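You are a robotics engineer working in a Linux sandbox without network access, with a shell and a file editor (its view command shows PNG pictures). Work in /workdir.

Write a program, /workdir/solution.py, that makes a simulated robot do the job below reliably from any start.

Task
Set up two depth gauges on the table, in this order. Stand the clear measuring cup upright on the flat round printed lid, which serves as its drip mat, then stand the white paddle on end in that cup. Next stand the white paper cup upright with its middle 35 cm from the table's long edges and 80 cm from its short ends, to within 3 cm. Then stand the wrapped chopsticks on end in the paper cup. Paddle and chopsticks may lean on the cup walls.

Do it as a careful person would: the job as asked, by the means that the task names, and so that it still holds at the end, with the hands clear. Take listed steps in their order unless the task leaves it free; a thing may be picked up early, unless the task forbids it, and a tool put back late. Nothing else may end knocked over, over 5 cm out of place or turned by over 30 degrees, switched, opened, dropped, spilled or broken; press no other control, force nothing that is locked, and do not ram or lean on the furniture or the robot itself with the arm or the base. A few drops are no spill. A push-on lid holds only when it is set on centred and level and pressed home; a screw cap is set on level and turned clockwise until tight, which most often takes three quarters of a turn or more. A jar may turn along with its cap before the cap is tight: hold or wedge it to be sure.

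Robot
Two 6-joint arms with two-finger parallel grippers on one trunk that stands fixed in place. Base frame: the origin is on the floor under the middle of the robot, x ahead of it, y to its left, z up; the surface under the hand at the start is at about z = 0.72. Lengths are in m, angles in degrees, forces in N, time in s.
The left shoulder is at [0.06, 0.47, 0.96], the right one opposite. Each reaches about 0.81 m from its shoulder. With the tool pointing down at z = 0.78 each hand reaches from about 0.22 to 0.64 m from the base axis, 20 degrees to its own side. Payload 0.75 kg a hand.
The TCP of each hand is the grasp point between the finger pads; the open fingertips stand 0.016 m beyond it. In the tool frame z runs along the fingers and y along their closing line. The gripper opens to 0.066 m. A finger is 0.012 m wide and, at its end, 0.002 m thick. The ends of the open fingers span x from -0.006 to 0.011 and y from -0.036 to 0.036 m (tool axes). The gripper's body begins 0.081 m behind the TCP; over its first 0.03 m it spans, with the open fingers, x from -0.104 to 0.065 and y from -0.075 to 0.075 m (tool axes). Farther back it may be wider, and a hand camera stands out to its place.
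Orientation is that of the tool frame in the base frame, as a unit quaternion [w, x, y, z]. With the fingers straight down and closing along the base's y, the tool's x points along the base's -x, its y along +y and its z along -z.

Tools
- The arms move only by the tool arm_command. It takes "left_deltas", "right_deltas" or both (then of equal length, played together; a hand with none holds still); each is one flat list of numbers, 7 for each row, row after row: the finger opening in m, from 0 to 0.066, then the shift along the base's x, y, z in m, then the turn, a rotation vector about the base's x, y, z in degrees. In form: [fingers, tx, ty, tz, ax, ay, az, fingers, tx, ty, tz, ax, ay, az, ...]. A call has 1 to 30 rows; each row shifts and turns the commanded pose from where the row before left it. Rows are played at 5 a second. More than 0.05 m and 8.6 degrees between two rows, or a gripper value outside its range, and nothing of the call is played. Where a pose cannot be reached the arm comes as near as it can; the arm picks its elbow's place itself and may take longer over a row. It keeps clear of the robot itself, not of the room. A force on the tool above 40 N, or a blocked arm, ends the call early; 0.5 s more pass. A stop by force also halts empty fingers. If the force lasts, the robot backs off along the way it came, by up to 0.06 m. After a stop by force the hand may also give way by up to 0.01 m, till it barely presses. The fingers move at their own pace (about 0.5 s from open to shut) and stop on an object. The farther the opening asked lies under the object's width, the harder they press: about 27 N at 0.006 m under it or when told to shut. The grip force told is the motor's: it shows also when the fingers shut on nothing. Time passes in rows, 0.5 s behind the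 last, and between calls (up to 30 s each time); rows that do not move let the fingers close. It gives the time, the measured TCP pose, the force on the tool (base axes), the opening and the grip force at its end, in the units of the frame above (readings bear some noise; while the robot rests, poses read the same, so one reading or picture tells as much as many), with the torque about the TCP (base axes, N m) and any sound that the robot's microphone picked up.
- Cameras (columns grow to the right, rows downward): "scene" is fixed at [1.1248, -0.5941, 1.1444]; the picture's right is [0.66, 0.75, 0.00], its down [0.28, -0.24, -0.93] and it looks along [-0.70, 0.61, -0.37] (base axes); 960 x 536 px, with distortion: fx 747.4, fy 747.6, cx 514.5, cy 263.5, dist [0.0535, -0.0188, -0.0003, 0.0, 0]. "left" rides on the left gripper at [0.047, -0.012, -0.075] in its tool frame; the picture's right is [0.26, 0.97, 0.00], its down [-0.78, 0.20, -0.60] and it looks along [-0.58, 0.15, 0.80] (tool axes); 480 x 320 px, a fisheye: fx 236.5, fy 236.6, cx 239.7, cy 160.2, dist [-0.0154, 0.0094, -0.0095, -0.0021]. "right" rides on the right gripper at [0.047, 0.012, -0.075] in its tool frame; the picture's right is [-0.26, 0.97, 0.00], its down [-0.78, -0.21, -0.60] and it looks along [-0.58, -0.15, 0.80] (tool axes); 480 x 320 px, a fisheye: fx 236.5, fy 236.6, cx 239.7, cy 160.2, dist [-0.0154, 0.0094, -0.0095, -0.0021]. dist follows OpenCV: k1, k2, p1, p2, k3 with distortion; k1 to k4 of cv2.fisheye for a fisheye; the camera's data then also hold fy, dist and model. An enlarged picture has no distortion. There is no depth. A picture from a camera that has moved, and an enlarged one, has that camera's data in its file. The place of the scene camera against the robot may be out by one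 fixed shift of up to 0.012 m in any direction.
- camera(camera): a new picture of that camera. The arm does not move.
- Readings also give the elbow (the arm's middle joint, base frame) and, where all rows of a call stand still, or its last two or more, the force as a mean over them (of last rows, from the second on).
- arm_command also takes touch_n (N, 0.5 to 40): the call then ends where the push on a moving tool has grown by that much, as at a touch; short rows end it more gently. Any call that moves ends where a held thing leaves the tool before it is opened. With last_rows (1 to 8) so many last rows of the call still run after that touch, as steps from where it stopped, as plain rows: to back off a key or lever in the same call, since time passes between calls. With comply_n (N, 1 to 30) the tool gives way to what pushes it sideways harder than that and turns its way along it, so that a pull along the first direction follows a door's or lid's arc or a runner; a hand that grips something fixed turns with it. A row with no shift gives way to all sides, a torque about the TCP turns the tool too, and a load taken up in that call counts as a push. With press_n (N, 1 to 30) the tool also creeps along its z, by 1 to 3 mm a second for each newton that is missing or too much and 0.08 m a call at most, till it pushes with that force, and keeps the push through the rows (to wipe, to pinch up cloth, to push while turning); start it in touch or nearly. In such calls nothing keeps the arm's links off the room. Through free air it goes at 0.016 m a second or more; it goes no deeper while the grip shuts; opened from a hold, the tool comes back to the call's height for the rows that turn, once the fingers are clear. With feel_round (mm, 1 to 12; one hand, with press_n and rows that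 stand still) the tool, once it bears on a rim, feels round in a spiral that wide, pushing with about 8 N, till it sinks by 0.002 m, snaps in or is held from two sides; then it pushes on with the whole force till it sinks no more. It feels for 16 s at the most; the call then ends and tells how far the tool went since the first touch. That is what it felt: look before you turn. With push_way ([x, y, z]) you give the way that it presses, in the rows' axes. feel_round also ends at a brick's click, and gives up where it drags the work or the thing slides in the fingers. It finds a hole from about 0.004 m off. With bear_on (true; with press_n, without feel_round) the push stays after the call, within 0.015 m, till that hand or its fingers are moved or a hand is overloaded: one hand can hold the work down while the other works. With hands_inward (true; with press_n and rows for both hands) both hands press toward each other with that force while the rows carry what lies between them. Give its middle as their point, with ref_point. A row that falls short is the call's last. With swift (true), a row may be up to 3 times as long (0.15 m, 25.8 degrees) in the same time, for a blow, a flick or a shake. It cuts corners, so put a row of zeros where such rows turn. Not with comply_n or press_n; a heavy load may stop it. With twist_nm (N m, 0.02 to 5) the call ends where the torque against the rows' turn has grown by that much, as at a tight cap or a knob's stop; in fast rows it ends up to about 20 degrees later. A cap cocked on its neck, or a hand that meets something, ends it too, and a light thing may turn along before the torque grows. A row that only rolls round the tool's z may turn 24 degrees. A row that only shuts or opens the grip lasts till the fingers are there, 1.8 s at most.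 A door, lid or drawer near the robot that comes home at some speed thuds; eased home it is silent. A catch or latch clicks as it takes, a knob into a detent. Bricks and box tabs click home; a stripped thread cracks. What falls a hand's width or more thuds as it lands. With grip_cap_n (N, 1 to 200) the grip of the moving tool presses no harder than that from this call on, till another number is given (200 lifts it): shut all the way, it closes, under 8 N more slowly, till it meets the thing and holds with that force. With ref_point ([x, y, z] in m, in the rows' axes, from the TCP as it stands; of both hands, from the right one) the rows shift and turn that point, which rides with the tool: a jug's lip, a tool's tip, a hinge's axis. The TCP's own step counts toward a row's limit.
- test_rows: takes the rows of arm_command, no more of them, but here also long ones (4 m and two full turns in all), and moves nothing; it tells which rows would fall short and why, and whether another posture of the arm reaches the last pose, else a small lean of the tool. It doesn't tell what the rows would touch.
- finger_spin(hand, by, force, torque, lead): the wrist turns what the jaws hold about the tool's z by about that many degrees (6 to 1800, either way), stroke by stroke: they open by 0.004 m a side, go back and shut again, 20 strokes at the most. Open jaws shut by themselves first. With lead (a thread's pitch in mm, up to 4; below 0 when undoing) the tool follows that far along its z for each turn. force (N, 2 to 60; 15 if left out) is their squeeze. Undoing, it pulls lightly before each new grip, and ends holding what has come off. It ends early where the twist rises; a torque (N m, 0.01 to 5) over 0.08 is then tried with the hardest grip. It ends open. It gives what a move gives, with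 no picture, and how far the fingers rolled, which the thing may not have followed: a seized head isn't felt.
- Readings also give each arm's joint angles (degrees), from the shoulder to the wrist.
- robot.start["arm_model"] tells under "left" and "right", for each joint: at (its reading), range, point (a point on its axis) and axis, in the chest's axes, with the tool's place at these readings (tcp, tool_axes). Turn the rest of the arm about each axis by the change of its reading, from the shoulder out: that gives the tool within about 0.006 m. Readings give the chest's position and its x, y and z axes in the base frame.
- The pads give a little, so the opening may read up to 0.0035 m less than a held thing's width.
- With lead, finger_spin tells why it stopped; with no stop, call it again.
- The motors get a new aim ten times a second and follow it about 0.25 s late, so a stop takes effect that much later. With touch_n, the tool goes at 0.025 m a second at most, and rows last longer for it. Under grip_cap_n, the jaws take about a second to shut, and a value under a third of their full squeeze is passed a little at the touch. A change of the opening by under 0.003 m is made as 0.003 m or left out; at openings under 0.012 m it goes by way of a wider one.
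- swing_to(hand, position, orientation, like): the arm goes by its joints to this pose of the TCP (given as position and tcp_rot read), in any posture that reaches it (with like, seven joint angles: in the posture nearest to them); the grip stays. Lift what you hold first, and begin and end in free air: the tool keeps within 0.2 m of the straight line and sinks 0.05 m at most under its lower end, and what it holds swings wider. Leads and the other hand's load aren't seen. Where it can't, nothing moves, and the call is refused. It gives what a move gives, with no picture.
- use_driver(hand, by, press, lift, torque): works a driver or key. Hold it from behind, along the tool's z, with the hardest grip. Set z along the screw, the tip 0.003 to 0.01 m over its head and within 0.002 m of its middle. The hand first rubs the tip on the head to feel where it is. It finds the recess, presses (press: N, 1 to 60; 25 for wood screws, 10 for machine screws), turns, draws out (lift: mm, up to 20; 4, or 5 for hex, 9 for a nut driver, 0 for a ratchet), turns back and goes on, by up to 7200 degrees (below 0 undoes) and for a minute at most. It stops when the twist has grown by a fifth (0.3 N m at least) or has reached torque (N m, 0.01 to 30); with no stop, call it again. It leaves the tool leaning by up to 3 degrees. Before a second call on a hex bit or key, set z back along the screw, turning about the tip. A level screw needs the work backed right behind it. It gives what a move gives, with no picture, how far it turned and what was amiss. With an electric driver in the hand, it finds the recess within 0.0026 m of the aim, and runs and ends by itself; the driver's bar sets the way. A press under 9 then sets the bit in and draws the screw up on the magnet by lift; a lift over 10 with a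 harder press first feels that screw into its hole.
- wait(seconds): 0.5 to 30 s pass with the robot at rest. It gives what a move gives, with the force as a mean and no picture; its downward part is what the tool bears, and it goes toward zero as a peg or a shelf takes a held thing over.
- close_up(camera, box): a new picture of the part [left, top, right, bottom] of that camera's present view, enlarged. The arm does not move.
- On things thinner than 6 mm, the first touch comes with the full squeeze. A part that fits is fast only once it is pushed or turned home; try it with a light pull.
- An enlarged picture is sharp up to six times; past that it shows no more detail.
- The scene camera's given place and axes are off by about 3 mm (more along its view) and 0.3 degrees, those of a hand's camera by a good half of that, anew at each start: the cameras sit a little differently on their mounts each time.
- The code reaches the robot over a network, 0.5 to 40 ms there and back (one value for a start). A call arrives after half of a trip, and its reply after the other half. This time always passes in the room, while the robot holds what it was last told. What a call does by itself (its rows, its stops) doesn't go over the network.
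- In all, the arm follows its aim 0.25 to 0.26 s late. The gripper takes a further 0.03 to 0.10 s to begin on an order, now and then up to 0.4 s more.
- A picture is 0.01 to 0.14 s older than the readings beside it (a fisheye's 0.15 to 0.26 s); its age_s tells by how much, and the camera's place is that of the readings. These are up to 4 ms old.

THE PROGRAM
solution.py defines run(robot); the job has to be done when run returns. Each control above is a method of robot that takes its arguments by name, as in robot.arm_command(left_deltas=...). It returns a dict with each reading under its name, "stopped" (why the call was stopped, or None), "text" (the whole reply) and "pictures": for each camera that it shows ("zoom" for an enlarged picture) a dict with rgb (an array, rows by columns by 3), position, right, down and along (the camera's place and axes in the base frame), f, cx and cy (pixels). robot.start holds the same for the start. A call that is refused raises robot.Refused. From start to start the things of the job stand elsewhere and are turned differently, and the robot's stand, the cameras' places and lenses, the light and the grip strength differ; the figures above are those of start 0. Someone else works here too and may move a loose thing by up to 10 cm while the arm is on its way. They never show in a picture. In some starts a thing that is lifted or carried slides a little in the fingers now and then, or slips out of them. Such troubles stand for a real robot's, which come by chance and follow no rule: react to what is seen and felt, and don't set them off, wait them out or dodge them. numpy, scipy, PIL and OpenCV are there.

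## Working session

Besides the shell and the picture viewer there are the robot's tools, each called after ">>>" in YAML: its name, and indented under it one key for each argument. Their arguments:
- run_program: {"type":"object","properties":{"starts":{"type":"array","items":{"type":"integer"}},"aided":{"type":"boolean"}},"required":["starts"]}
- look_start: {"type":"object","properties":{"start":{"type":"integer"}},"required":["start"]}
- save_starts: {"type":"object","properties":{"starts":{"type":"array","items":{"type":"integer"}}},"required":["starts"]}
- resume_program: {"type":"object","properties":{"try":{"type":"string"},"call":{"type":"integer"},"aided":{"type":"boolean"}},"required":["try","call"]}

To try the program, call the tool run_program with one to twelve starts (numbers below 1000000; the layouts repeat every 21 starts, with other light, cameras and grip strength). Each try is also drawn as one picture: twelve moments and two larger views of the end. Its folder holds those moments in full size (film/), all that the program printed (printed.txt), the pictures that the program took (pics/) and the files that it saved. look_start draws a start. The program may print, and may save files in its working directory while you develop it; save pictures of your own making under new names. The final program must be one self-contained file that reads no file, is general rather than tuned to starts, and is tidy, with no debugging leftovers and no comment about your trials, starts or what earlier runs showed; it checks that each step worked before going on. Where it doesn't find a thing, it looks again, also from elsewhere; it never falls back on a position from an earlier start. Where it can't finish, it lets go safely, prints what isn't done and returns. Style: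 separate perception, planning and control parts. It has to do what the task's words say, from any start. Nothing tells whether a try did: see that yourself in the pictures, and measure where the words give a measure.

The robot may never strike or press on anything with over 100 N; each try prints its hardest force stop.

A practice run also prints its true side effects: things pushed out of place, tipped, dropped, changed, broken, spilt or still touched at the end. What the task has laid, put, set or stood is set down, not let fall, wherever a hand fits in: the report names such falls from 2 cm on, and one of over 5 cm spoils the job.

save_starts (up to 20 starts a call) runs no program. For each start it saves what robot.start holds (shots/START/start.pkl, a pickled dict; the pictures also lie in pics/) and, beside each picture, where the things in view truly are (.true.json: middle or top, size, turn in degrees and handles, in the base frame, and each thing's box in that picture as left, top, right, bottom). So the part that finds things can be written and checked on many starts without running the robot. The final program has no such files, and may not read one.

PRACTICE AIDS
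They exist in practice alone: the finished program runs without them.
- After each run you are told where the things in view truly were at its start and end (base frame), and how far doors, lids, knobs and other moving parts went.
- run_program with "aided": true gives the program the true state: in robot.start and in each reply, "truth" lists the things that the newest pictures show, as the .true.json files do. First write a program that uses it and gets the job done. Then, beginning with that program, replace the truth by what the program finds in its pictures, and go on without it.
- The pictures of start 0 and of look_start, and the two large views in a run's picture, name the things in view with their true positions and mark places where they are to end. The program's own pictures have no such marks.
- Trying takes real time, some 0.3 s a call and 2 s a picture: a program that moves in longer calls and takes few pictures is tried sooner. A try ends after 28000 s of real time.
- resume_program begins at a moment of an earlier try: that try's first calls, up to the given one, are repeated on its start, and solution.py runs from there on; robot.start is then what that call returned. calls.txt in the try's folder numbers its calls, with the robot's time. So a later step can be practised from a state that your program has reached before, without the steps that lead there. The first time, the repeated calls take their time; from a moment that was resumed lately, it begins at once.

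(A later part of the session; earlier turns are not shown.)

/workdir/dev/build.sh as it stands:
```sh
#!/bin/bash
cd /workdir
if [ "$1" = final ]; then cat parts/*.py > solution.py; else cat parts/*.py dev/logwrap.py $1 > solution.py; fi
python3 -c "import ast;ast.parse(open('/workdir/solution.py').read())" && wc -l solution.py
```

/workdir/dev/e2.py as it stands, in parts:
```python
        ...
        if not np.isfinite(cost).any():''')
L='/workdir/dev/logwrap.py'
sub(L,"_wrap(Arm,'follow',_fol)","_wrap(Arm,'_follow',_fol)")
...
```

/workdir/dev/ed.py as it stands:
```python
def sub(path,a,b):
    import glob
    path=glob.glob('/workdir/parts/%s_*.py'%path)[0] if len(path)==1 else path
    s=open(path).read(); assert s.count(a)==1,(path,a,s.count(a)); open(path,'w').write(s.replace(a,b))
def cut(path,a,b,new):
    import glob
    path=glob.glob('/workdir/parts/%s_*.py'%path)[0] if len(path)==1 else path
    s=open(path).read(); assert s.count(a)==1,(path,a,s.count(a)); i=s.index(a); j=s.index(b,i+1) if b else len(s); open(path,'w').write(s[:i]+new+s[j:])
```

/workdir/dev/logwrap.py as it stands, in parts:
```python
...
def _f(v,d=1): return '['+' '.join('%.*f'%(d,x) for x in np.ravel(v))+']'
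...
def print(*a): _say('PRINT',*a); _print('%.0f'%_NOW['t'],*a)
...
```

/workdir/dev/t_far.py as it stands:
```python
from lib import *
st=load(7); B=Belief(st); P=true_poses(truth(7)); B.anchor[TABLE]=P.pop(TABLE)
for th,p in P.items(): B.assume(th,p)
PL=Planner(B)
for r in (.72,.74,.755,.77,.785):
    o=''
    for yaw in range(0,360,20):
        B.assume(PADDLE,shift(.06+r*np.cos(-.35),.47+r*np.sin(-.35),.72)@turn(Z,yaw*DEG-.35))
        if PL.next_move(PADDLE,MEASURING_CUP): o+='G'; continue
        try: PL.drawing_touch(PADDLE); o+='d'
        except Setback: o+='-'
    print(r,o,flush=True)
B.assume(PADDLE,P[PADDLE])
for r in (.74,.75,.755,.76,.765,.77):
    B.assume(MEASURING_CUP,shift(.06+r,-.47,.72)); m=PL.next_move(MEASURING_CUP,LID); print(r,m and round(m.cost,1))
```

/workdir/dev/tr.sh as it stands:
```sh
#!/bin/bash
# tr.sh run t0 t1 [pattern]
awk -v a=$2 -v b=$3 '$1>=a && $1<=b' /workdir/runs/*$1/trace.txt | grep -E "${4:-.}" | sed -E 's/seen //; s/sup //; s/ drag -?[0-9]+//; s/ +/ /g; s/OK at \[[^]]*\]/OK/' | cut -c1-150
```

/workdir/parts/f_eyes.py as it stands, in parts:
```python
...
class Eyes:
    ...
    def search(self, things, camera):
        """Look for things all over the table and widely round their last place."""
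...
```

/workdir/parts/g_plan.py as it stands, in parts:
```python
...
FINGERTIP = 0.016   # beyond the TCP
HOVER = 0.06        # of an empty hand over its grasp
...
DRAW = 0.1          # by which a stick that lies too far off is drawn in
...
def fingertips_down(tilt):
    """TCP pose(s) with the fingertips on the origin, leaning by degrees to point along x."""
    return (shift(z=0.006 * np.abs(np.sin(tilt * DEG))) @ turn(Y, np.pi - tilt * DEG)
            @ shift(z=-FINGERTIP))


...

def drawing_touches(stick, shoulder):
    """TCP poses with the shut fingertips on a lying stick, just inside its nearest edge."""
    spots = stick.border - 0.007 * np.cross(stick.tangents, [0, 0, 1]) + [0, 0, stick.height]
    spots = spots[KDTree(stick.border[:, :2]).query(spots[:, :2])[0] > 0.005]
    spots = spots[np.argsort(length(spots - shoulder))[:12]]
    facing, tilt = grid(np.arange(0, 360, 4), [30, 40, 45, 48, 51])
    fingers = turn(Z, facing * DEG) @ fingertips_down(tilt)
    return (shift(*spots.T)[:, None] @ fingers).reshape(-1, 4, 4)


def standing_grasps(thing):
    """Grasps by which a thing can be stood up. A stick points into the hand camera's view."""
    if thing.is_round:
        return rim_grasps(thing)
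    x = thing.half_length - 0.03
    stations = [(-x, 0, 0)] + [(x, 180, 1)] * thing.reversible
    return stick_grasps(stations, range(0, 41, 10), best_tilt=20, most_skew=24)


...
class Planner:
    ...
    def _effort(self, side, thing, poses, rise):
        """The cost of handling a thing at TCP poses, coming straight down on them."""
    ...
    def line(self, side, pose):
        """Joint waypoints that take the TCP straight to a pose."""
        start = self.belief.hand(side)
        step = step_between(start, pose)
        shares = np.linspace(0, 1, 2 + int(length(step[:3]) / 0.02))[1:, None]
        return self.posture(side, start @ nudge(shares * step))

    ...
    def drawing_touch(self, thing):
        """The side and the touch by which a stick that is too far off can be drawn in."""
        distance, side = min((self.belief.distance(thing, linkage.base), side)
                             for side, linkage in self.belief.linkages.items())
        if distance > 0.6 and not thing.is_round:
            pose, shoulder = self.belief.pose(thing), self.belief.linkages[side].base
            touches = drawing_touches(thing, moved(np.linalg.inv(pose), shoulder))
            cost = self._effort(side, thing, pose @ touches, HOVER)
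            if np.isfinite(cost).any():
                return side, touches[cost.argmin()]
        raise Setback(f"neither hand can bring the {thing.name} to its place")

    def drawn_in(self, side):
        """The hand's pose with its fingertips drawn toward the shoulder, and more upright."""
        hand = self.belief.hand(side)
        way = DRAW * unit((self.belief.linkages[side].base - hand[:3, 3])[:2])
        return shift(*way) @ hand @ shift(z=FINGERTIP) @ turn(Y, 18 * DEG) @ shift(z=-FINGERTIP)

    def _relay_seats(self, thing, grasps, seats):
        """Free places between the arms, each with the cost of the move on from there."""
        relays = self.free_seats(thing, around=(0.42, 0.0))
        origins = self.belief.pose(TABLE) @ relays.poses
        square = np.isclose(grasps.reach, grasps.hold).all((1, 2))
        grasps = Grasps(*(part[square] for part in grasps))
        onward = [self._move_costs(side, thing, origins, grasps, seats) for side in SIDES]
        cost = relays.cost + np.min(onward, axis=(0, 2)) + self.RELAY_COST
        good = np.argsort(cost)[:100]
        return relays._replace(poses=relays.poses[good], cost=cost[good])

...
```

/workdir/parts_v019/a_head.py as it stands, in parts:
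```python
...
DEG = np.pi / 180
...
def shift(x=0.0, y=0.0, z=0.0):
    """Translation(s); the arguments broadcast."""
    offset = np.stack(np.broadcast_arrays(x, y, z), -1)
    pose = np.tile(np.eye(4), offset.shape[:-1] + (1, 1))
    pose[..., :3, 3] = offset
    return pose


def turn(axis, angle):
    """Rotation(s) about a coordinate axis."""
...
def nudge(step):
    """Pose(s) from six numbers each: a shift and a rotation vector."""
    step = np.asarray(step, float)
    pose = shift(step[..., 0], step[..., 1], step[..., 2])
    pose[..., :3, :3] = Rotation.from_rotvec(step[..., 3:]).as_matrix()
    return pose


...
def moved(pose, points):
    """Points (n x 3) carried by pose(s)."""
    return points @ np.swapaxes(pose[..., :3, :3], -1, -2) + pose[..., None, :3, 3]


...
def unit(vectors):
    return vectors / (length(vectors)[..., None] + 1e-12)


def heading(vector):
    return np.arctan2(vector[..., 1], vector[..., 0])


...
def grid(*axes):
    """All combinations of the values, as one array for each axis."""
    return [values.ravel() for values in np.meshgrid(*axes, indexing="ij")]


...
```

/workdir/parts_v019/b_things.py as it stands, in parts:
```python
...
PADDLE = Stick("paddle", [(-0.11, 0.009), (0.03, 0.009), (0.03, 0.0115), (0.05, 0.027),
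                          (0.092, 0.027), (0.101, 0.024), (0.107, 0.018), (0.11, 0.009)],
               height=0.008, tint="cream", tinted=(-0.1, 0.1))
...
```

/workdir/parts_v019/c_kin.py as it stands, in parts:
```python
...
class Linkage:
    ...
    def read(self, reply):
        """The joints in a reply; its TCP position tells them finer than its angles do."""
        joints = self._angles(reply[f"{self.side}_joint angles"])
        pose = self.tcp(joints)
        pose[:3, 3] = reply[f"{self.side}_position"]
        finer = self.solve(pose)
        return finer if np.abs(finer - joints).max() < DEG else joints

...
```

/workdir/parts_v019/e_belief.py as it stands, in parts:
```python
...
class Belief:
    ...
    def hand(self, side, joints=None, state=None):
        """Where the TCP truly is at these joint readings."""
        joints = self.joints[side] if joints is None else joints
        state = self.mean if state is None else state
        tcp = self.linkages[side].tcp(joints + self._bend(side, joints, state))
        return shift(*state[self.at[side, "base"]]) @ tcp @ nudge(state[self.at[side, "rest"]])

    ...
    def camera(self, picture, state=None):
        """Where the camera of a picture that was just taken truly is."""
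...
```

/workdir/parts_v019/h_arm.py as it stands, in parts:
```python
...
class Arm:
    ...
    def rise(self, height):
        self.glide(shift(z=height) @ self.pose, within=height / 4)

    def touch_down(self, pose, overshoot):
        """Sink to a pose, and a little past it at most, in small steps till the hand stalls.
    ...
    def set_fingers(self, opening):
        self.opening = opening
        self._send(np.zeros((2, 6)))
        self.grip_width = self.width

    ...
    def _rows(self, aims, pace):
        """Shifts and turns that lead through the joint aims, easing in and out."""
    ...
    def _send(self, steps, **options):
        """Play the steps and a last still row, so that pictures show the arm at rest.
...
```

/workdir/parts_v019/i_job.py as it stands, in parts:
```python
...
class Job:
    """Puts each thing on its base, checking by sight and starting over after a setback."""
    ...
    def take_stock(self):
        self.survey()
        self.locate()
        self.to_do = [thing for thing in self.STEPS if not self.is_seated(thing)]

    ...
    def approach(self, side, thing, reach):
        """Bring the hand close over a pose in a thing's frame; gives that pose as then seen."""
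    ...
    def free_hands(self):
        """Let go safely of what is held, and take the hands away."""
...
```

View /workdir/runs/026_start217/wipe.png

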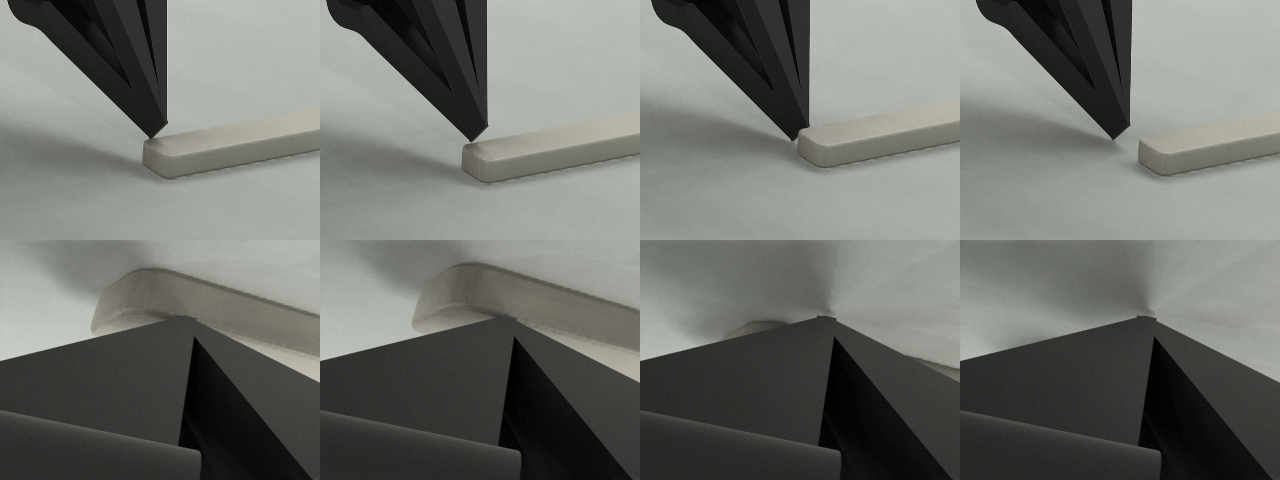

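```bash
cd /workdir && cat > /tmp/e3.py <<'EOF'
import sys; sys.path.insert(0,'/workdir/dev')
from ed import *
cut('g','def drawing_touches(stick, shoulder):','def standing_grasps','''def drawing_touches(stick, shoulder):
    """TCP poses with the shut fingertips on a lying stick, pointing away from a shoulder,
    and their costs. The deeper they lie past its near edge, the less they slide off."""
    share, depth, tilt = grid(np.linspace(-0.9, 0.9, 19), np.linspace(0.009, 0.019, 6),
                              [30, 40, 45, 48, 51])
    spine = np.outer(share, [stick.half_length, 0, 0])
    to_edge = KDTree(stick.border).query(spine)[0]
    spots = shift(spine[:, X], 0, stick.height) @ turn(Z, heading(spine - shoulder))
    return spots @ shift(x=depth - to_edge) @ fingertips_down(tilt), 150 * np.exp(-depth / 0.004)


''')
sub('g','''            touches = drawing_touches(thing, moved(np.linalg.inv(pose), shoulder))
            cost = self._effort(side, thing, pose @ touches, HOVER)
''','''            touches, cost = drawing_touches(thing, moved(np.linalg.inv(pose), shoulder))
            cost += self._effort(side, thing, pose @ touches, HOVER)
''')
EOF
python3 /tmp/e3.py && dev/build.sh dev/resume_shim.py && cd dev && python3 t_far.py | head -5
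```

```text
1771 solution.py
0.72 GGGGddGGGGGGGddGGG
0.74 GGGGdddddddddddGGG
0.755 GGGG-ddddddddd-GGG
0.77 GGGd--ddddddd--dGG
0.785 GGG---ddddddd---GGException ignored on flushing sys.stdout:
BrokenPipeError: [Errno 32] Broken pipe
```

>>> resume_program:
  try: "022_start217"
  call: 57
  aided: true

```text
start 217: the program ran to its end; ended at 315 s after 125 calls; force stops 0; side effects: none; picture: runs/027_start217/film.png
truly, at the start (base frame, m): measuring cup middle [0.651, -0.198, 0.765], turned 114.0 degrees; moulded cup lid middle [0.473, -0.207, 0.722], turned 97.0 degrees; mixing paddle middle [0.7, 0.246, 0.724], turned 49.0 degrees; beaker top [0.651, -0.198, 0.724], turned 114.0 degrees; paper cup middle [0.327, -0.308, 0.773], turned -175.0 degrees; wrapped chopsticks middle [0.448, 0.303, 0.722], turned 39.0 degrees; line cup top [0.327, -0.308, 0.724], turned -175.0 degrees; soup spoon middle [0.544, -0.55, 0.726], turned 180.0 degrees
truly, at the end (base frame, m): measuring cup middle [0.474, -0.206, 0.77], turned 73.0 degrees; moulded cup lid middle [0.473, -0.207, 0.722], turned 97.0 degrees; mixing paddle middle [0.779, 0.227, 0.724], turned 52.0 degrees; beaker top [0.474, -0.206, 0.729], turned 73.0 degrees; paper cup middle [0.327, -0.308, 0.773], turned -175.0 degrees; first drawing table top [0.6, -0.05, 0.72], turned -180.0 degrees; wrapped chopsticks middle [0.448, 0.303, 0.722], turned 39.0 degrees; line cup top [0.327, -0.308, 0.724], turned -175.0 degrees; soup spoon middle [0.544, -0.55, 0.726], turned 180.0 degrees
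311 Setback: neither hand can bring the paddle to its place.
311 Setback: neither hand can bring the paddle to its place.
311 Setback: neither hand can bring the paddle to its place.
311 Setback: neither hand can bring the paddle to its place.
311 Not done: the paddle on end in the measuring cup.
311 Not done: the paper cup upright in the middle of the table.
311 Not done: the chopsticks on end in the paper cup.
```

```bash
cd /workdir/dev && cat > tips.py <<'EOF'
import re,sys,glob
for l in open(glob.glob('../runs/%s*/trace.txt'%sys.argv[1])[0]):
    if 'DRAW_IN' in l: on=1; print(l,end='')
    elif 'FREE_HANDS' in l: on=0
    elif globals().get('on') and (('w 0.0000' in l) or 'lw paddle' in l): print(l[:150].rstrip())
EOF
python3 tips.py 027 | head -36; echo; python3 tips.py 018_start112 | head -14;  python3 tips.py 017_start123 | head -14
```

```text
 107.9 #18 DRAW_IN
 121.5 #20    fit12 lw paddle seen 0.98 sup 0.91 sur 1 tint 1.00 [8 7 -1 -0 -0 -0] OK at [0.777 0.231 0.723] yaw 50 elev 0.0 err [1.0 2.0 -0.8] tilt 0
 124.7 #23    fit15 lw paddle seen 1.00 sup 0.93 sur 0 tint 1.00 [0 -0 -0 -0 -0 -0] OK at [0.777 0.231 0.723] yaw 50 elev 0.0 err [1.2 2.0 -0.8] tilt
 129.4 #26  move l to [0.704 0.160 0.749] q [-25 67 52 -6 11 3] off [-0.3 1.7 0.1] 0.3deg F [-20 8 8] w 0.0000 drag 6
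 130.7 #27  move l to [0.704 0.160 0.746] q [-25 68 51 -8 11 5] off [1.1 -0.2 1.6] 0.2deg F [-18 6 7] w 0.0000 drag 6
 132.1 #28  move l to [0.704 0.160 0.745] q [-25 68 52 -6 10 3] off [0.5 1.4 1.1] 0.5deg F [12 -4 2] w 0.0000 drag 6
 133.4 #29  move l to [0.704 0.160 0.743] q [-25 68 51 -8 11 6] off [0.3 -0.2 3.0] 0.2deg F [-22 9 8] w 0.0000 drag 6
 134.8 #30  move l to [0.704 0.160 0.743] q [-25 68 50 -7 11 4] off [2.1 -0.7 2.9] 0.3deg F [-6 3 7] w 0.0000 drag 6
 141.2 #32  move l to [0.635 0.193 0.739] q [-25 56 72 -5 16 3] off [0.0 0.0 0.0] 0.0deg F [20 -9 7] w 0.0000 drag 6
 143.2 #33  move l to [0.635 0.193 0.774] q [-25 53 75 -4 20 2] off [-19.4 9.4 -35.1] 5.1deg F [17 -6 -8] w 0.0000 drag 6
 145.3 #34  move l to [0.635 0.193 0.774] q [-25 52 72 -6 19 4] off [-1.6 -1.1 -8.1] 0.9deg F [-1 -1 -8] w 0.0000 drag 6
 154.4 #38 DRAW_IN
 161.4 #40    fit23 lw paddle seen 1.00 sup 0.92 sur 0 tint 1.00 [-0 -1 0 0 -0 0] OK at [0.777 0.230 0.723] yaw 50 elev 0.0 err [0.1 1.9 -0.6] tilt 0.
 164.6 #43    fit26 lw paddle seen 0.99 sup 0.91 sur 0 tint 1.00 [0 -0 -0 -0 -0 -0] OK at [0.777 0.230 0.723] yaw 50 elev 0.0 err [0.3 2.0 -0.6] tilt
 169.3 #46  move l to [0.708 0.157 0.749] q [-25 69 49 -1 12 -2] off [0.4 1.8 0.9] 0.2deg F [-21 11 7] w 0.0000 drag 7
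 170.7 #47  move l to [0.708 0.157 0.747] q [-25 69 49 -2 12 -1] off [-0.9 0.4 -1.0] 0.1deg F [-20 10 7] w 0.0000 drag 7
 172.1 #48  move l to [0.708 0.157 0.743] q [-25 69 48 -2 13 -1] off [0.6 -0.3 3.4] 0.1deg F [-22 9 9] w 0.0000 drag 7
 173.4 #49  move l to [0.708 0.157 0.743] q [-25 69 48 -1 12 -3] off [0.8 -0.8 2.8] 0.6deg F [-5 3 7] w 0.0000 drag 7
 179.9 #51  move l to [0.638 0.190 0.740] q [-25 56 70 -2 16 -1] off [0.0 0.0 0.0] 0.0deg F [22 -10 6] w 0.0000 drag 7
 181.8 #52  move l to [0.638 0.190 0.775] q [-25 54 73 -2 21 -1] off [-18.4 8.6 -35.1] 5.2deg F [14 -6 -7] w 0.0000 drag 7
 183.8 #53  move l to [0.638 0.190 0.775] q [-25 53 72 -1 19 -2] off [-1.4 1.4 -8.6] 0.5deg F [8 -2 -7] w 0.0000 drag 7
 185.1 #54  move l to [0.638 0.190 0.775] q [-25 52 72 -2 20 -1] off [-0.6 0.2 1.2] 0.2deg F [4 -2 -10] w 0.0000 drag 7
 194.1 #58 DRAW_IN
 201.3 #60    fit34 lw paddle seen 1.00 sup 0.94 sur 0 tint 1.00 [0 -1 0 -0 -0 1] OK at [0.777 0.230 0.723] yaw 50 elev 0.0 err [0.5 1.7 -0.6] tilt 0.
 204.5 #63    fit37 lw paddle seen 1.00 sup 0.91 sur 0 tint 1.00 [0 -0 -0 -0 0 0] OK at [0.777 0.230 0.723] yaw 50 elev 0.0 err [0.5 1.9 -0.6] tilt 0.
 209.1 #66  move l to [0.708 0.157 0.749] q [-25 69 49 -0 13 -3] off [-2.1 1.5 -0.7] 0.4deg F [-21 9 8] w 0.0000 drag 8
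 210.5 #67  move l to [0.708 0.157 0.745] q [-25 70 47 -3 14 -0] off [0.9 -0.5 0.5] 0.3deg F [-23 9 8] w 0.0000 drag 8
 211.8 #68  move l to [0.708 0.157 0.743] q [-25 70 47 -1 12 -2] off [2.2 0.2 2.7] 0.8deg F [10 -5 3] w 0.0000 drag 8
 213.2 #69  move l to [0.708 0.157 0.743] q [-25 70 47 -3 13 0] off [1.2 -0.4 2.8] 0.6deg F [0 -1 5] w 0.0000 drag 8
 219.6 #71  move l to [0.641 0.191 0.739] q [-25 57 70 -3 16 -1] off [0.0 0.0 0.0] 0.0deg F [20 -8 8] w 0.0000 drag 8
 221.6 #72  move l to [0.641 0.191 0.774] q [-25 54 73 -3 21 0] off [-19.0 8.8 -34.9] 5.1deg F [16 -7 -8] w 0.0000 drag 8
 223.7 #73  move l to [0.641 0.191 0.774] q [-25 53 71 -2 20 -1] off [-2.3 1.2 -10.3] 1.2deg F [1 -0 -8] w 0.0000 drag 8
 225.3 #74  move l to [0.641 0.191 0.774] q [-25 52 71 -3 19 0] off [-0.2 -1.2 0.2] 0.4deg F [20 -8 -8] w 0.0000 drag 8
 234.1 #78 DRAW_IN
 241.6 #80    fit45 lw paddle seen 1.00 sup 0.95 sur 0 tint 1.00 [-0 -1 0 0 0 1] OK at [0.778 0.230 0.723] yaw 50 elev 0.0 err [-0.3 1.7 -0.6] tilt 0.
 244.4 #83    fit48 lw paddle seen 1.00 sup 0.94 sur 0 tint 1.00 [0 -0 -0 -0 -0 1] OK at [0.778 0.230 0.723] yaw 51 elev 0.0 err [-0.3 1.8 -0.7] tilt

  21.3 #18 DRAW_IN
  32.8 #20    fit12 lw paddle seen 0.99 sup 0.79 sur 0 tint 1.00 [-5 3 -1 -0 -0 0] OK at [0.705 0.249 0.723] yaw 50 elev 0.0 err [4.6 3.0 -1.1] tilt 0
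  35.8 #23    fit15 lw paddle seen 0.95 sup 0.80 sur 0 tint 1.00 [-1 0 0 -0 -0 0] OK at [0.704 0.249 0.723] yaw 50 elev 0.0 err [4.4 2.9 -1.1] tilt 0.
  40.0 #26  move l to [0.644 0.189 0.751] q [-25 58 60 1 32 -7] off [0.8 0.1 1.9] 0.2deg F [-18 9 6] w 0.0000 drag 5
  41.3 #27  move l to [0.644 0.189 0.750] q [-26 58 61 1 31 -7] off [-0.4 -0.5 0.2] 0.2deg F [0 0 5] w 0.0000 drag 5
  42.6 #28  move l to [0.644 0.189 0.747] q [-26 58 61 1 31 -7] off [-0.9 -0.2 0.7] 0.3deg F [-19 9 6] w 0.0000 drag 5
  44.0 #29  move l to [0.644 0.189 0.745] q [-26 59 60 2 31 -7] off [1.3 -1.0 2.7] 0.5deg F [-18 10 6] w 0.0000 drag 5
  45.3 #30  move l to [0.644 0.189 0.744] q [-26 59 60 1 31 -7] off [1.8 -0.9 2.5] 0.5deg F [13 -6 6] w 0.0000 drag 5
  55.4 #35 DRAW_IN
  61.7 #37    fit24 lw paddle seen 1.00 sup 0.80 sur 0 tint 1.00 [-0 1 1 -0 -0 0] OK at [0.701 0.241 0.723] yaw 50 elev 0.0 err [4.6 3.4 -1.2] tilt 0.
  64.5 #40    fit28 lw paddle seen 1.00 sup 0.83 sur 0 tint 1.00 [0 -0 -0 -0 -0 0] OK at [0.701 0.241 0.723] yaw 50 elev 0.0 err [4.6 3.2 -1.2] tilt 0
  68.8 #43  move l to [0.640 0.182 0.751] q [-25 58 61 -3 32 2] off [0.8 1.2 2.3] 0.5deg F [-12 5 6] w 0.0000 drag 6
  70.2 #44  move l to [0.640 0.182 0.750] q [-25 58 61 -5 31 3] off [-1.2 -0.9 -0.8] 0.3deg F [-13 6 6] w 0.0000 drag 6
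  71.5 #45  move l to [0.640 0.182 0.746] q [-25 59 60 -3 31 2] off [2.0 0.1 1.3] 0.4deg F [-20 11 6] w 0.0000 drag 6
  21.3 #18 DRAW_IN
  32.5 #20    fit14 lw paddle seen 0.63 sup 0.95 sur 2 tint 1.00 [-21 2 -3 0 0 -0] OK at [0.680 0.215 0.722] yaw 93 elev 0.0 err [2.9 4.0 -1.8] tilt 0
  35.3 #23    fit19 lw paddle seen 0.72 sup 0.95 sur 0 tint 0.92 [0 -0 0 -0 0 0] OK at [0.680 0.215 0.722] yaw 93 elev 0.0 err [3.4 3.6 -1.9] tilt 0.0
  39.5 #26  move l to [0.652 0.308 0.750] q [-13 53 71 -23 31 48] off [-0.6 -0.4 1.5] 0.7deg F [-13 3 6] w 0.0000 drag 6
  40.9 #27  move l to [0.652 0.308 0.748] q [-13 54 71 -22 30 46] off [0.2 1.2 -2.2] 0.8deg F [-16 4 7] w 0.0000 drag 6
  42.2 #28  move l to [0.652 0.308 0.743] q [-13 54 71 -24 30 49] off [0.4 -1.1 2.5] 0.7deg F [-9 1 6] w 0.0000 drag 6
  43.6 #29  move l to [0.652 0.308 0.743] q [-13 54 71 -23 30 48] off [0.7 -0.5 2.7] 0.4deg F [-11 1 9] w 0.0000 drag 6
  49.7 #31  move l to [0.717 0.293 0.745] q [-13 69 39 -16 45 39] off [0.0 0.0 0.0] 0.0deg F [-28 8 11] w 0.0000 drag 6
  51.6 #32  move l to [0.717 0.293 0.780] q [-13 69 37 -14 49 37] off [-5.6 0.0 -26.8] 2.7deg F [34 -7 -10] w 0.0000 drag 6
  53.4 #33  move l to [0.717 0.293 0.780] q [-13 66 40 -15 47 38] off [1.0 -1.3 -0.1] 0.4deg F [37 -8 -8] w 0.0000 drag 6
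  62.2 #44 DRAW_IN
  74.6 #46    fit42 lw paddle seen 1.00 sup 0.94 sur 1 tint 1.00 [1 1 2 -0 0 -0] OK at [0.739 0.193 0.724] yaw 91 elev 0.0 err [2.2 -0.8 -0.0] tilt 0.
  77.5 #49    fit45 lw paddle seen 0.89 sup 0.95 sur 0 tint 1.00 [0 0 0 -0 0 -0] OK at [0.739 0.193 0.724] yaw 91 elev 0.0 err [2.1 -0.8 0.1] tilt 0.0
  81.9 #52  move l to [0.711 0.287 0.751] q [-14 61 59 -22 23 37] off [-1.7 1.4 -0.7] 0.4deg F [-24 4 7] w 0.0000 drag 7
```

```bash
cd /workdir && cat > dev/exp7.py <<'EOF'

def _exp(self):
    self.take_stock(); side='left'; arm=self.arms[side]; B=self.belief; thing=PADDLE; R=self.eyes.robot
    def handle():
        R.camera(camera='scene'); t=_NOW['truth'][thing]; return np.array(t['centre'][:2])-.03*np.array([np.cos(t['yaw']*DEG),np.sin(t['yaw']*DEG)])
    for tilt,mode,op in ((50,'press',0),(50,'plain',0),(50,'press8',0),(50,'press',.014),(42,'press',0),(30,'press',0)):
        for _ in range(2):
            try:
                sh=moved(np.linalg.inv(B.pose(thing)),B.linkages[side].base)[0]
                touch=shift(-.03,0,thing.height)@turn(Z,heading(np.array([-.03,0,0])-sh))@shift(x=.006)@fingertips_down(tilt)
                pose=self.approach(side,thing,touch); break
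            except Setback as e: print(e); self.free_hands(); self.take_stock()
        arm.set_fingers(op); arm.touch_down(pose,overshoot=.007); a=handle(); h=arm.pose
        way=unit((B.linkages[side].base-h[:3,3])[:2]); goal=shift(*(.02*way))@h
        steps=arm._rows(np.vstack([arm.joints,self.planner.line(side,goal)]),arm.SLOW/2)
        if mode=='plain': arm._send(np.vstack([[0,0,-.004,0,0,0],np.zeros((2,6)),steps]))
        else: arm._send(np.vstack([np.zeros((4,6)),steps]),press_n=8 if mode=='press8' else 3,push_way=[0,0,-1])
        print(tilt,mode,op,'hand',_f((arm.pose[:2,3]-h[:2,3])@way*1000),'dz',_f((arm.pose[2,3]-h[2,3])*1000),'paddle',_f((handle()-a)@way*1000),arm.upthrust)
        arm.rise(.04); arm.set_fingers(.066); self.eyes.search([thing],side)
Job.run=_exp
EOF
dev/build.sh dev/exp7.py
```

```text
1784 solution.py
```

>>> run_program:
  starts: [217,112,238]
  aided: true

```text
start 217: the program ran to its end; ended at 31 s after 21 calls; force stops 0; side effects: none; picture: runs/028_start217/film.png
truly, at the start (base frame, m): measuring cup middle [0.651, -0.198, 0.765], turned 114.0 degrees; moulded cup lid middle [0.473, -0.207, 0.722], turned 97.0 degrees; mixing paddle middle [0.7, 0.246, 0.724], turned 49.0 degrees; beaker top [0.651, -0.198, 0.724], turned 114.0 degrees; paper cup middle [0.327, -0.308, 0.773], turned -175.0 degrees; wrapped chopsticks middle [0.448, 0.303, 0.722], turned 39.0 degrees; line cup top [0.327, -0.308, 0.724], turned -175.0 degrees; soup spoon middle [0.544, -0.55, 0.726], turned 180.0 degrees
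truly, at the end (base frame, m): measuring cup middle [0.651, -0.198, 0.765], turned 114.0 degrees; moulded cup lid middle [0.473, -0.207, 0.722], turned 97.0 degrees; mixing paddle middle [0.7, 0.246, 0.724], turned 49.0 degrees; beaker top [0.651, -0.198, 0.724], turned 114.0 degrees; paper cup middle [0.327, -0.308, 0.773], turned -175.0 degrees; wrapped chopsticks middle [0.448, 0.303, 0.722], turned 39.0 degrees; line cup top [0.327, -0.308, 0.724], turned -175.0 degrees; soup spoon middle [0.544, -0.55, 0.726], turned 180.0 degrees
21 the left hand does not reach there
21 the left hand does not reach there
31 Traceback (most recent call last):
  File "solution.py", line 1757, in run
    try: _run(_Rec(robot))
         ~~~~^^^^^^^^^^^^^
  File "solution.py", line 1682, in run
    Job(robot).run()
    ~~~~~~~~~~~~~~^^
  File "solution.py", line 1777, in _exp
    arm.set_fingers(op); arm.touch_down(pose,overshoot=.007); a=handle(); h=arm.pose
                                        ^^^^
UnboundLocalError: cannot access local variable 'pose' where it is not associated with a value

start 112: the program ran to its end; ended at 29 s after 21 calls; force stops 0; side effects: none; picture: runs/028_start112/film.png
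truly, at the start (base frame, m): measuring cup middle [0.651, -0.198, 0.765], turned 114.0 degrees; moulded cup lid middle [0.473, -0.207, 0.722], turned 97.0 degrees; mixing paddle middle [0.7, 0.246, 0.724], turned 49.0 degrees; beaker top [0.651, -0.198, 0.724], turned 114.0 degrees; paper cup middle [0.327, -0.308, 0.773], turned -175.0 degrees; first drawing table top [0.6, -0.05, 0.72], turned 180.0 degrees; wrapped chopsticks middle [0.448, 0.303, 0.722], turned 39.0 degrees; line cup top [0.327, -0.308, 0.724], turned -175.0 degrees; soup spoon middle [0.544, -0.55, 0.726], turned 180.0 degrees
truly, at the end (base frame, m): measuring cup middle [0.651, -0.198, 0.765], turned 114.0 degrees; moulded cup lid middle [0.473, -0.207, 0.722], turned 97.0 degrees; mixing paddle middle [0.7, 0.246, 0.724], turned 49.0 degrees; beaker top [0.651, -0.198, 0.724], turned 114.0 degrees; paper cup middle [0.327, -0.308, 0.773], turned -175.0 degrees; first drawing table top [0.6, -0.05, 0.72], turned 180.0 degrees; wrapped chopsticks middle [0.448, 0.303, 0.722], turned 39.0 degrees; line cup top [0.327, -0.308, 0.724], turned -175.0 degrees; soup spoon middle [0.544, -0.55, 0.726], turned 180.0 degrees
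21 the left hand does not reach there
21 the left hand does not reach there
29 Traceback (most recent call last):
  File "solution.py", line 1757, in run
    try: _run(_Rec(robot))
         ~~~~^^^^^^^^^^^^^
  File "solution.py", line 1682, in run
    Job(robot).run()
    ~~~~~~~~~~~~~~^^
  File "solution.py", line 1777, in _exp
    arm.set_fingers(op); arm.touch_down(pose,overshoot=.007); a=handle(); h=arm.pose
                                        ^^^^
UnboundLocalError: cannot access local variable 'pose' where it is not associated with a value

start 238: the program ran to its end; ended at 41 s after 25 calls; force stops 0; side effects: none; picture: runs/028_start238/film.png
truly, at the start (base frame, m): measuring cup middle [0.651, -0.198, 0.765], turned 114.0 degrees; moulded cup lid middle [0.473, -0.207, 0.722], turned 97.0 degrees; mixing paddle middle [0.7, 0.246, 0.724], turned 49.0 degrees; beaker top [0.651, -0.198, 0.724], turned 114.0 degrees; paper cup middle [0.327, -0.308, 0.773], turned -175.0 degrees; first drawing table top [0.6, -0.05, 0.72], turned 180.0 degrees; wrapped chopsticks middle [0.448, 0.303, 0.722], turned 39.0 degrees; line cup top [0.327, -0.308, 0.724], turned -175.0 degrees; soup spoon middle [0.544, -0.55, 0.726], turned 180.0 degrees
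truly, at the end (base frame, m): measuring cup middle [0.651, -0.198, 0.765], turned 114.0 degrees; moulded cup lid middle [0.473, -0.207, 0.722], turned 97.0 degrees; mixing paddle middle [0.7, 0.246, 0.724], turned 49.0 degrees; beaker top [0.651, -0.198, 0.724], turned 114.0 degrees; paper cup middle [0.327, -0.308, 0.773], turned -175.0 degrees; first drawing table top [0.6, -0.05, 0.72], turned 180.0 degrees; wrapped chopsticks middle [0.448, 0.303, 0.722], turned 39.0 degrees; line cup top [0.327, -0.308, 0.724], turned -175.0 degrees; soup spoon middle [0.544, -0.55, 0.726], turned 180.0 degrees
32 the left hand does not reach there
38 the left hand does not reach there
42 Traceback (most recent call last):
  File "solution.py", line 1757, in run
    try: _run(_Rec(robot))
         ~~~~^^^^^^^^^^^^^
  File "solution.py", line 1682, in run
    Job(robot).run()
    ~~~~~~~~~~~~~~^^
  File "solution.py", line 1777, in _exp
    arm.set_fingers(op); arm.touch_down(pose,overshoot=.007); a=handle(); h=arm.pose
                                        ^^^^
UnboundLocalError: cannot access local variable 'pose' where it is not associated with a value
```

```bash
cd /workdir && python3 - <<'EOF'
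s=open('dev/exp7.py').read()
s=s.replace("touch=shift(-.03,0,thing.height)@turn(Z,heading(np.array([-.03,0,0])-sh))@shift(x=.006)@fingertips_down(tilt)",
"touch=shift(-.03,0,thing.height)@turn(Z,heading(np.array([-.03,0,0])-sh)+np.arange(0,40,4)*DEG)@shift(x=.006)@fingertips_down(tilt); touch=touch[self.planner._effort(side,thing,B.pose(thing)@touch,HOVER).argmin()]")
open('dev/exp7.py','w').write(s)
EOF
dev/build.sh dev/exp7.py
```

```text
1784 solution.py
```

>>> run_program:
  starts: [217,112]
  aided: true

```text
start 217: the program ran to its end; ended at 190 s after 132 calls; force stops 0; side effects: none; picture: runs/029_start217/film.png
truly, at the start (base frame, m): measuring cup middle [0.651, -0.198, 0.765], turned 114.0 degrees; moulded cup lid middle [0.473, -0.207, 0.722], turned 97.0 degrees; mixing paddle middle [0.7, 0.246, 0.724], turned 49.0 degrees; beaker top [0.651, -0.198, 0.724], turned 114.0 degrees; paper cup middle [0.327, -0.308, 0.773], turned -175.0 degrees; wrapped chopsticks middle [0.448, 0.303, 0.722], turned 39.0 degrees; line cup top [0.327, -0.308, 0.724], turned -175.0 degrees; soup spoon middle [0.544, -0.55, 0.726], turned 180.0 degrees
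truly, at the end (base frame, m): measuring cup middle [0.651, -0.198, 0.765], turned 114.0 degrees; moulded cup lid middle [0.473, -0.207, 0.722], turned 97.0 degrees; mixing paddle middle [0.663, 0.26, 0.724], turned 41.0 degrees; beaker top [0.651, -0.198, 0.724], turned 114.0 degrees; paper cup middle [0.327, -0.308, 0.773], turned -175.0 degrees; wrapped chopsticks middle [0.448, 0.303, 0.722], turned 39.0 degrees; line cup top [0.327, -0.308, 0.724], turned -175.0 degrees; soup spoon middle [0.544, -0.55, 0.726], turned 180.0 degrees
52 50 press 0 hand [6.7] dz [-0.8] paddle [0.0] 9.3
78 50 plain 0 hand [20.8] dz [-8.7] paddle [0.0] -8.5
102 50 press8 0 hand [2.5] dz [-0.9] paddle [0.0] 12.9
129 50 press 0.014 hand [6.6] dz [-0.9] paddle [0.0] 10.0
158 42 press 0 hand [3.1] dz [-0.9] paddle [2.7] 9.0
184 30 press 0 hand [3.9] dz [-1.3] paddle [6.3] 9.1

start 112: the program ran to its end; ended at 189 s after 134 calls; force stops 0; side effects: none; picture: runs/029_start112/film.png
truly, at the start (base frame, m): measuring cup middle [0.651, -0.198, 0.765], turned 114.0 degrees; moulded cup lid middle [0.473, -0.207, 0.722], turned 97.0 degrees; mixing paddle middle [0.7, 0.246, 0.724], turned 49.0 degrees; beaker top [0.651, -0.198, 0.724], turned 114.0 degrees; paper cup middle [0.327, -0.308, 0.773], turned -175.0 degrees; first drawing table top [0.6, -0.05, 0.72], turned 180.0 degrees; wrapped chopsticks middle [0.448, 0.303, 0.722], turned 39.0 degrees; line cup top [0.327, -0.308, 0.724], turned -175.0 degrees; soup spoon middle [0.544, -0.55, 0.726], turned 180.0 degrees
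truly, at the end (base frame, m): measuring cup middle [0.651, -0.198, 0.765], turned 114.0 degrees; moulded cup lid middle [0.473, -0.207, 0.722], turned 97.0 degrees; mixing paddle middle [0.669, 0.257, 0.724], turned 40.0 degrees; beaker top [0.651, -0.198, 0.724], turned 114.0 degrees; paper cup middle [0.327, -0.308, 0.773], turned -175.0 degrees; first drawing table top [0.6, -0.05, 0.72], turned 180.0 degrees; wrapped chopsticks middle [0.448, 0.303, 0.722], turned 39.0 degrees; line cup top [0.327, -0.308, 0.724], turned -175.0 degrees; soup spoon middle [0.544, -0.55, 0.726], turned 180.0 degrees
50 50 press 0 hand [7.5] dz [-0.7] paddle [0.0] 9.8
78 50 plain 0 hand [20.3] dz [-7.8] paddle [-1.3] -8.1
103 50 press8 0 hand [3.7] dz [-0.7] paddle [0.0] 12.7
130 50 press 0.014 hand [4.9] dz [-0.6] paddle [0.0] 9.6
155 42 press 0 hand [3.9] dz [-0.6] paddle [0.9] 10.5
184 30 press 0 hand [4.8] dz [-0.4] paddle [5.4] 8.9
```

```bash
cd /workdir && python3 - <<'EOF'
s=open('dev/exp7.py').read()
s=s.replace("for tilt,mode,op in ((50,'press',0),(50,'plain',0),(50,'press8',0),(50,'press',.014),(42,'press',0),(30,'press',0)):","for tilt,mode,op in ((50,90,0),(50,45,0),(50,120,0),(50,70,0),(45,0,0),(40,0,0),(35,0,0)):")
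s=s.replace("@fingertips_down(tilt);","@fingertips_down(tilt)@turn(Z,mode*DEG);").replace("-.03,0,","+.06,0,").replace("-.03*np.array","+.06*np.array").replace("np.arange(0,40,4)","np.arange(-24,25,4)").replace(".02*way",".024*way")
open('dev/exp7.py','w').write(s)
EOF
dev/build.sh dev/exp7.py
```

```text
1784 solution.py
```

>>> run_program:
  starts: [217]
  aided: true

```text
start 217: the program ran to its end; ended at 285 s after 175 calls; force stops 0; side effects: none; picture: runs/030_start217/film.png
truly, at the start (base frame, m): measuring cup middle [0.651, -0.198, 0.765], turned 114.0 degrees; moulded cup lid middle [0.473, -0.207, 0.722], turned 97.0 degrees; mixing paddle middle [0.7, 0.246, 0.724], turned 49.0 degrees; beaker top [0.651, -0.198, 0.724], turned 114.0 degrees; paper cup middle [0.327, -0.308, 0.773], turned -175.0 degrees; wrapped chopsticks middle [0.448, 0.303, 0.722], turned 39.0 degrees; line cup top [0.327, -0.308, 0.724], turned -175.0 degrees; soup spoon middle [0.544, -0.55, 0.726], turned 180.0 degrees
truly, at the end (base frame, m): measuring cup middle [0.651, -0.198, 0.765], turned 114.0 degrees; moulded cup lid middle [0.473, -0.207, 0.722], turned 97.0 degrees; mixing paddle middle [0.656, 0.274, 0.724], turned 55.0 degrees; beaker top [0.651, -0.198, 0.724], turned 114.0 degrees; paper cup middle [0.327, -0.308, 0.773], turned -175.0 degrees; wrapped chopsticks middle [0.448, 0.303, 0.722], turned 39.0 degrees; line cup top [0.327, -0.308, 0.724], turned -175.0 degrees; soup spoon middle [0.544, -0.55, 0.726], turned 180.0 degrees
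57 50 90 0 hand [5.2] dz [-1.5] paddle [5.3] 14.0
90 50 45 0 hand [8.8] dz [-1.1] paddle [8.0] 8.9
123 50 120 0 hand [7.0] dz [-2.4] paddle [9.2] 9.0
136 the left hand does not reach there
149 the left hand does not reach there
189 50 70 0 hand [6.6] dz [1.9] paddle [0.0] 8.3
220 45 0 0 hand [9.3] dz [-1.0] paddle [-1.0] 9.8
248 40 0 0 hand [8.9] dz [-0.9] paddle [9.0] 9.4
279 35 0 0 hand [9.1] dz [-0.7] paddle [10.9] 8.2
```

```bash
cd /workdir && cat > /tmp/e4.py <<'EOF'
import sys; sys.path.insert(0,'/workdir/dev')
from ed import *
cut('g','def drawing_touches(stick, shoulder):','def standing_grasps','''def drawing_touches(stick, shoulder):
    """TCP poses with the flat of the shut fingertips on a lying stick, pointing away from
    a shoulder, and their costs. The deeper past its near edge, the less they slide off."""
    share, depth, tilt, roll = grid(np.linspace(-0.9, 0.9, 19), np.linspace(0.005, 0.015, 6),
                                    [30, 40, 45, 48, 51], [-90, 90])
    spine = np.outer(share, [stick.half_length, 0, 0])
    to_edge = KDTree(stick.border).query(spine)[0]
    touches = (shift(spine[:, X], 0, stick.height) @ turn(Z, heading(spine - shoulder))
               @ shift(x=depth - to_edge) @ fingertips_down(tilt) @ turn(Z, roll * DEG))
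    return touches, 70 * np.exp(-depth / 0.004)


''')
cut('g','''        hand = self.belief.hand(side)
        way = DRAW''','    def _relay_seats','''        tips = self.belief.hand(side) @ shift(z=FINGERTIP)
        way = DRAW * unit((self.belief.linkages[side].base - tips[:3, 3])[:2])
        righting = nudge(np.r_[0, 0, 0, 18 * DEG * unit(np.cross(tips[Z, :3], [0, 0, 1]))])
        return shift(*way) @ tips @ righting @ shift(z=-FINGERTIP)

''')
EOF
python3 /tmp/e4.py && dev/build.sh dev/resume_shim.py && cd dev && python3 t_far.py 2>/dev/null | head -5
```

```text
1773 solution.py
0.72 GGGGddGGGGGGGddGGG
0.74 GGGGdddddddddddGGG
0.755 GGGG-ddddddddd-GGG
0.77 GGGd--ddddddd--dGG
0.785 GGG---ddddddd---GG
```

>>> resume_program:
  try: "022_start217"
  call: 57
  aided: true

```text
start 217: the program ran to its end; ended at 312 s after 141 calls; force stops 1, the hardest at 40 N; side effects: none; picture: runs/031_start217/film.png
truly, at the start (base frame, m): measuring cup middle [0.651, -0.198, 0.765], turned 114.0 degrees; moulded cup lid middle [0.473, -0.207, 0.722], turned 97.0 degrees; mixing paddle middle [0.7, 0.246, 0.724], turned 49.0 degrees; beaker top [0.651, -0.198, 0.724], turned 114.0 degrees; paper cup middle [0.327, -0.308, 0.773], turned -175.0 degrees; wrapped chopsticks middle [0.448, 0.303, 0.722], turned 39.0 degrees; line cup top [0.327, -0.308, 0.724], turned -175.0 degrees; soup spoon middle [0.544, -0.55, 0.726], turned 180.0 degrees
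truly, at the end (base frame, m): measuring cup middle [0.473, -0.204, 0.77], turned 73.0 degrees; moulded cup lid middle [0.473, -0.207, 0.722], turned 97.0 degrees; mixing paddle middle [0.445, -0.181, 0.825], turned -39.0 degrees; beaker top [0.473, -0.204, 0.729], turned 73.0 degrees; paper cup middle [0.607, -0.05, 0.773], turned -108.0 degrees; first drawing table top [0.6, -0.05, 0.72], turned -180.0 degrees; wrapped chopsticks middle [0.579, -0.038, 0.813], turned -18.0 degrees; line cup top [0.607, -0.05, 0.724], turned -108.0 degrees; soup spoon middle [0.544, -0.55, 0.726], turned 180.0 degrees
249 Setback: the right hand does not reach there.
```

>>> resume_program:
  try: "015_start123"
  call: 63
  aided: true

```text
start 123: the program ran to its end; ended at 404 s after 193 calls; force stops 0; side effects: none; picture: runs/032_start123/film.png
truly, at the start (base frame, m): measuring cup middle [0.683, -0.497, 0.765], turned -125.0 degrees; moulded cup lid middle [0.683, -0.296, 0.722], turned 36.0 degrees; mixing paddle middle [0.677, 0.211, 0.724], turned 93.0 degrees; beaker top [0.683, -0.497, 0.724], turned -125.0 degrees; paper cup middle [0.333, -0.372, 0.773], turned -117.0 degrees; first drawing table top [0.5, 0.0, 0.72], turned 180.0 degrees; wrapped chopsticks middle [0.425, 0.118, 0.722], turned 163.0 degrees; line cup top [0.333, -0.372, 0.724], turned -117.0 degrees
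truly, at the end (base frame, m): measuring cup middle [0.691, -0.299, 0.77], turned -96.0 degrees; moulded cup lid middle [0.684, -0.296, 0.722], turned 36.0 degrees; mixing paddle middle [0.728, -0.305, 0.824], turned 170.0 degrees; beaker top [0.691, -0.299, 0.729], turned -96.0 degrees; paper cup middle [0.501, 0.0, 0.773], turned -17.0 degrees; first drawing table top [0.5, 0.0, 0.72], turned 180.0 degrees; wrapped chopsticks middle [0.512, -0.028, 0.813], turned -66.0 degrees; line cup top [0.501, 0.0, 0.724], turned -17.0 degrees
245 Setback: the paddle slipped out of the fingers.
```

```bash
cd /workdir && grep -B2 -A2 '!!!' runs/031_start217/trace.txt | cut -c1-200; cd dev; python3 tips.py 031 | cut -c1-130 | head -14; cd ..; dev/tr.sh 031_start217 232 262 | grep -v -E " fit[0-9]+ " | cut -c1-150 | head -30
```

```text
 242.0 #94  move r to [0.569 -0.023 0.826] q [40 67 27 2 65 -13] off [0.6 -0.8 -6.2] 0.3deg F [25 20 -4] w 0.0042 drag 6
 243.3 #95  move r to [0.569 -0.023 0.826] q [40 67 25 3 66 -13] off [-1.1 1.7 2.7] 0.6deg F [-8 -6 -7] w 0.0042 drag 6
 244.8 #96 !!! stopped in row 4 (right hand): the force on the tool passed its limit at 40 N (the readings are from after the stop); the commanded pose is now the measured one None
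 244.8 #96  move r to [0.569 -0.023 0.826] q [40 66 28 2 64 -12] off [-0.1 -1.4 -6.5] 0.6deg F [20 18 2] w 0.0042 drag 6
 246.4 #97  move r to [0.569 -0.023 0.816] q [40 67 26 2 65 -13] off [-0.9 0.7 2.2] 0.2deg F [-27 -22 2] w 0.0042 drag 6
 107.1 #18 DRAW_IN
 118.7 #20    fit13 lw paddle seen 0.30 sup 0.96 sur 1 tint 0.33 [12 2 1 -0 -0 -0] OK at [0.779 0.230 0.723] yaw 50 elev 0.0 err [
 121.6 #23    fit16 lw paddle seen 0.36 sup 0.96 sur 0 tint 0.33 [-0 -0 -0 -0 0 1] OK at [0.776 0.229 0.722] yaw 50 elev 0.0 err [
 125.5 #26  move l to [0.703 0.158 0.748] q [-25 67 51 -6 11 94] off [0.2 0.3 3.7] 0.3deg F [6 -1 4] w 0.0000 drag 5
 126.9 #27  move l to [0.703 0.158 0.748] q [-25 68 51 -7 10 95] off [-0.4 -0.5 -1.0] 0.4deg F [2 -1 5] w 0.0000 drag 5
 128.2 #28  move l to [0.703 0.158 0.744] q [-25 68 51 -6 11 93] off [-2.7 1.3 -4.2] 0.9deg F [-21 10 8] w 0.0000 drag 5
 129.6 #29  move l to [0.703 0.158 0.737] q [-25 69 50 -8 11 96] off [0.1 -1.2 2.9] 0.4deg F [-19 7 10] w 0.0000 drag 5
 136.0 #31  move l to [0.635 0.191 0.742] q [-25 56 72 -5 16 94] off [0.0 0.0 0.0] 0.0deg F [16 -7 9] w 0.0000 drag 5
 138.0 #32  move l to [0.635 0.191 0.777] q [-25 53 74 -4 20 93] off [-16.7 8.5 -33.8] 4.4deg F [16 -7 -9] w 0.0000 drag 5
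 140.0 #33  move l to [0.635 0.191 0.777] q [-25 52 73 -5 19 93] off [-1.5 0.5 -7.1] 0.8deg F [3 -2 -8] w 0.0000 drag 5
 234.7 #88 move r to [0.563 -0.031 0.853] q [37 56 45 18 54 -34] off [-2.6 0.9 -13.0] 2.4deg F [-20 -17 2] w 0.0042
 238.6 #91 move r to [0.567 -0.026 0.838] q [40 66 24 4 68 -18] off [1.9 -0.4 -2.3] 0.5deg F [-24 -21 -0] w 0.0042
 242.0 #94 move r to [0.569 -0.023 0.826] q [40 67 27 2 65 -13] off [0.6 -0.8 -6.2] 0.3deg F [25 20 -4] w 0.0042
 243.3 #95 move r to [0.569 -0.023 0.826] q [40 67 25 3 66 -13] off [-1.1 1.7 2.7] 0.6deg F [-8 -6 -7] w 0.0042
 244.8 #96 !!! stopped in row 4 (right hand): the force on the tool passed its limit at 40 N (the readings are from after the stop); the commanded pos
 244.8 #96 move r to [0.569 -0.023 0.826] q [40 66 28 2 64 -12] off [-0.1 -1.4 -6.5] 0.6deg F [20 18 2] w 0.0042
 246.4 #97 move r to [0.569 -0.023 0.816] q [40 67 26 2 65 -13] off [-0.9 0.7 2.2] 0.2deg F [-27 -22 2] w 0.0042
 248.8 #99 fingers r 0.028 -> 0.0283 0.1
 248.8 #99 PRINT Setback: the right hand does not reach there.
 248.8 #99 FREE_HANDS
 249.9 #100 fingers r 0.028 -> 0.0283 0.0
 256.2 #101 move r to [0.320 -0.551 1.100] q [-18 -18 97 2 99 -15] off [5.5 2.1 19.9] 1.4deg F [12 -2 11] w 0.0661
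 256.2 #101 LOCATE
 256.2 #102 TODO ['chopsticks']
 256.2 #102 PLAN left chopsticks -> paper cup hold [-0.080 0.000 0.017] z [0.27 0.22 -0.94] skew [0 0 0] cost 1.7 0.0s
 256.2 #102 PICK
 261.8 #103 move l to [0.384 0.255 0.797] q [-41 25 115 28 43 -103] off [-0.2 5.9 -7.7] 1.6deg F [3 -2 6] w 0.0658
```

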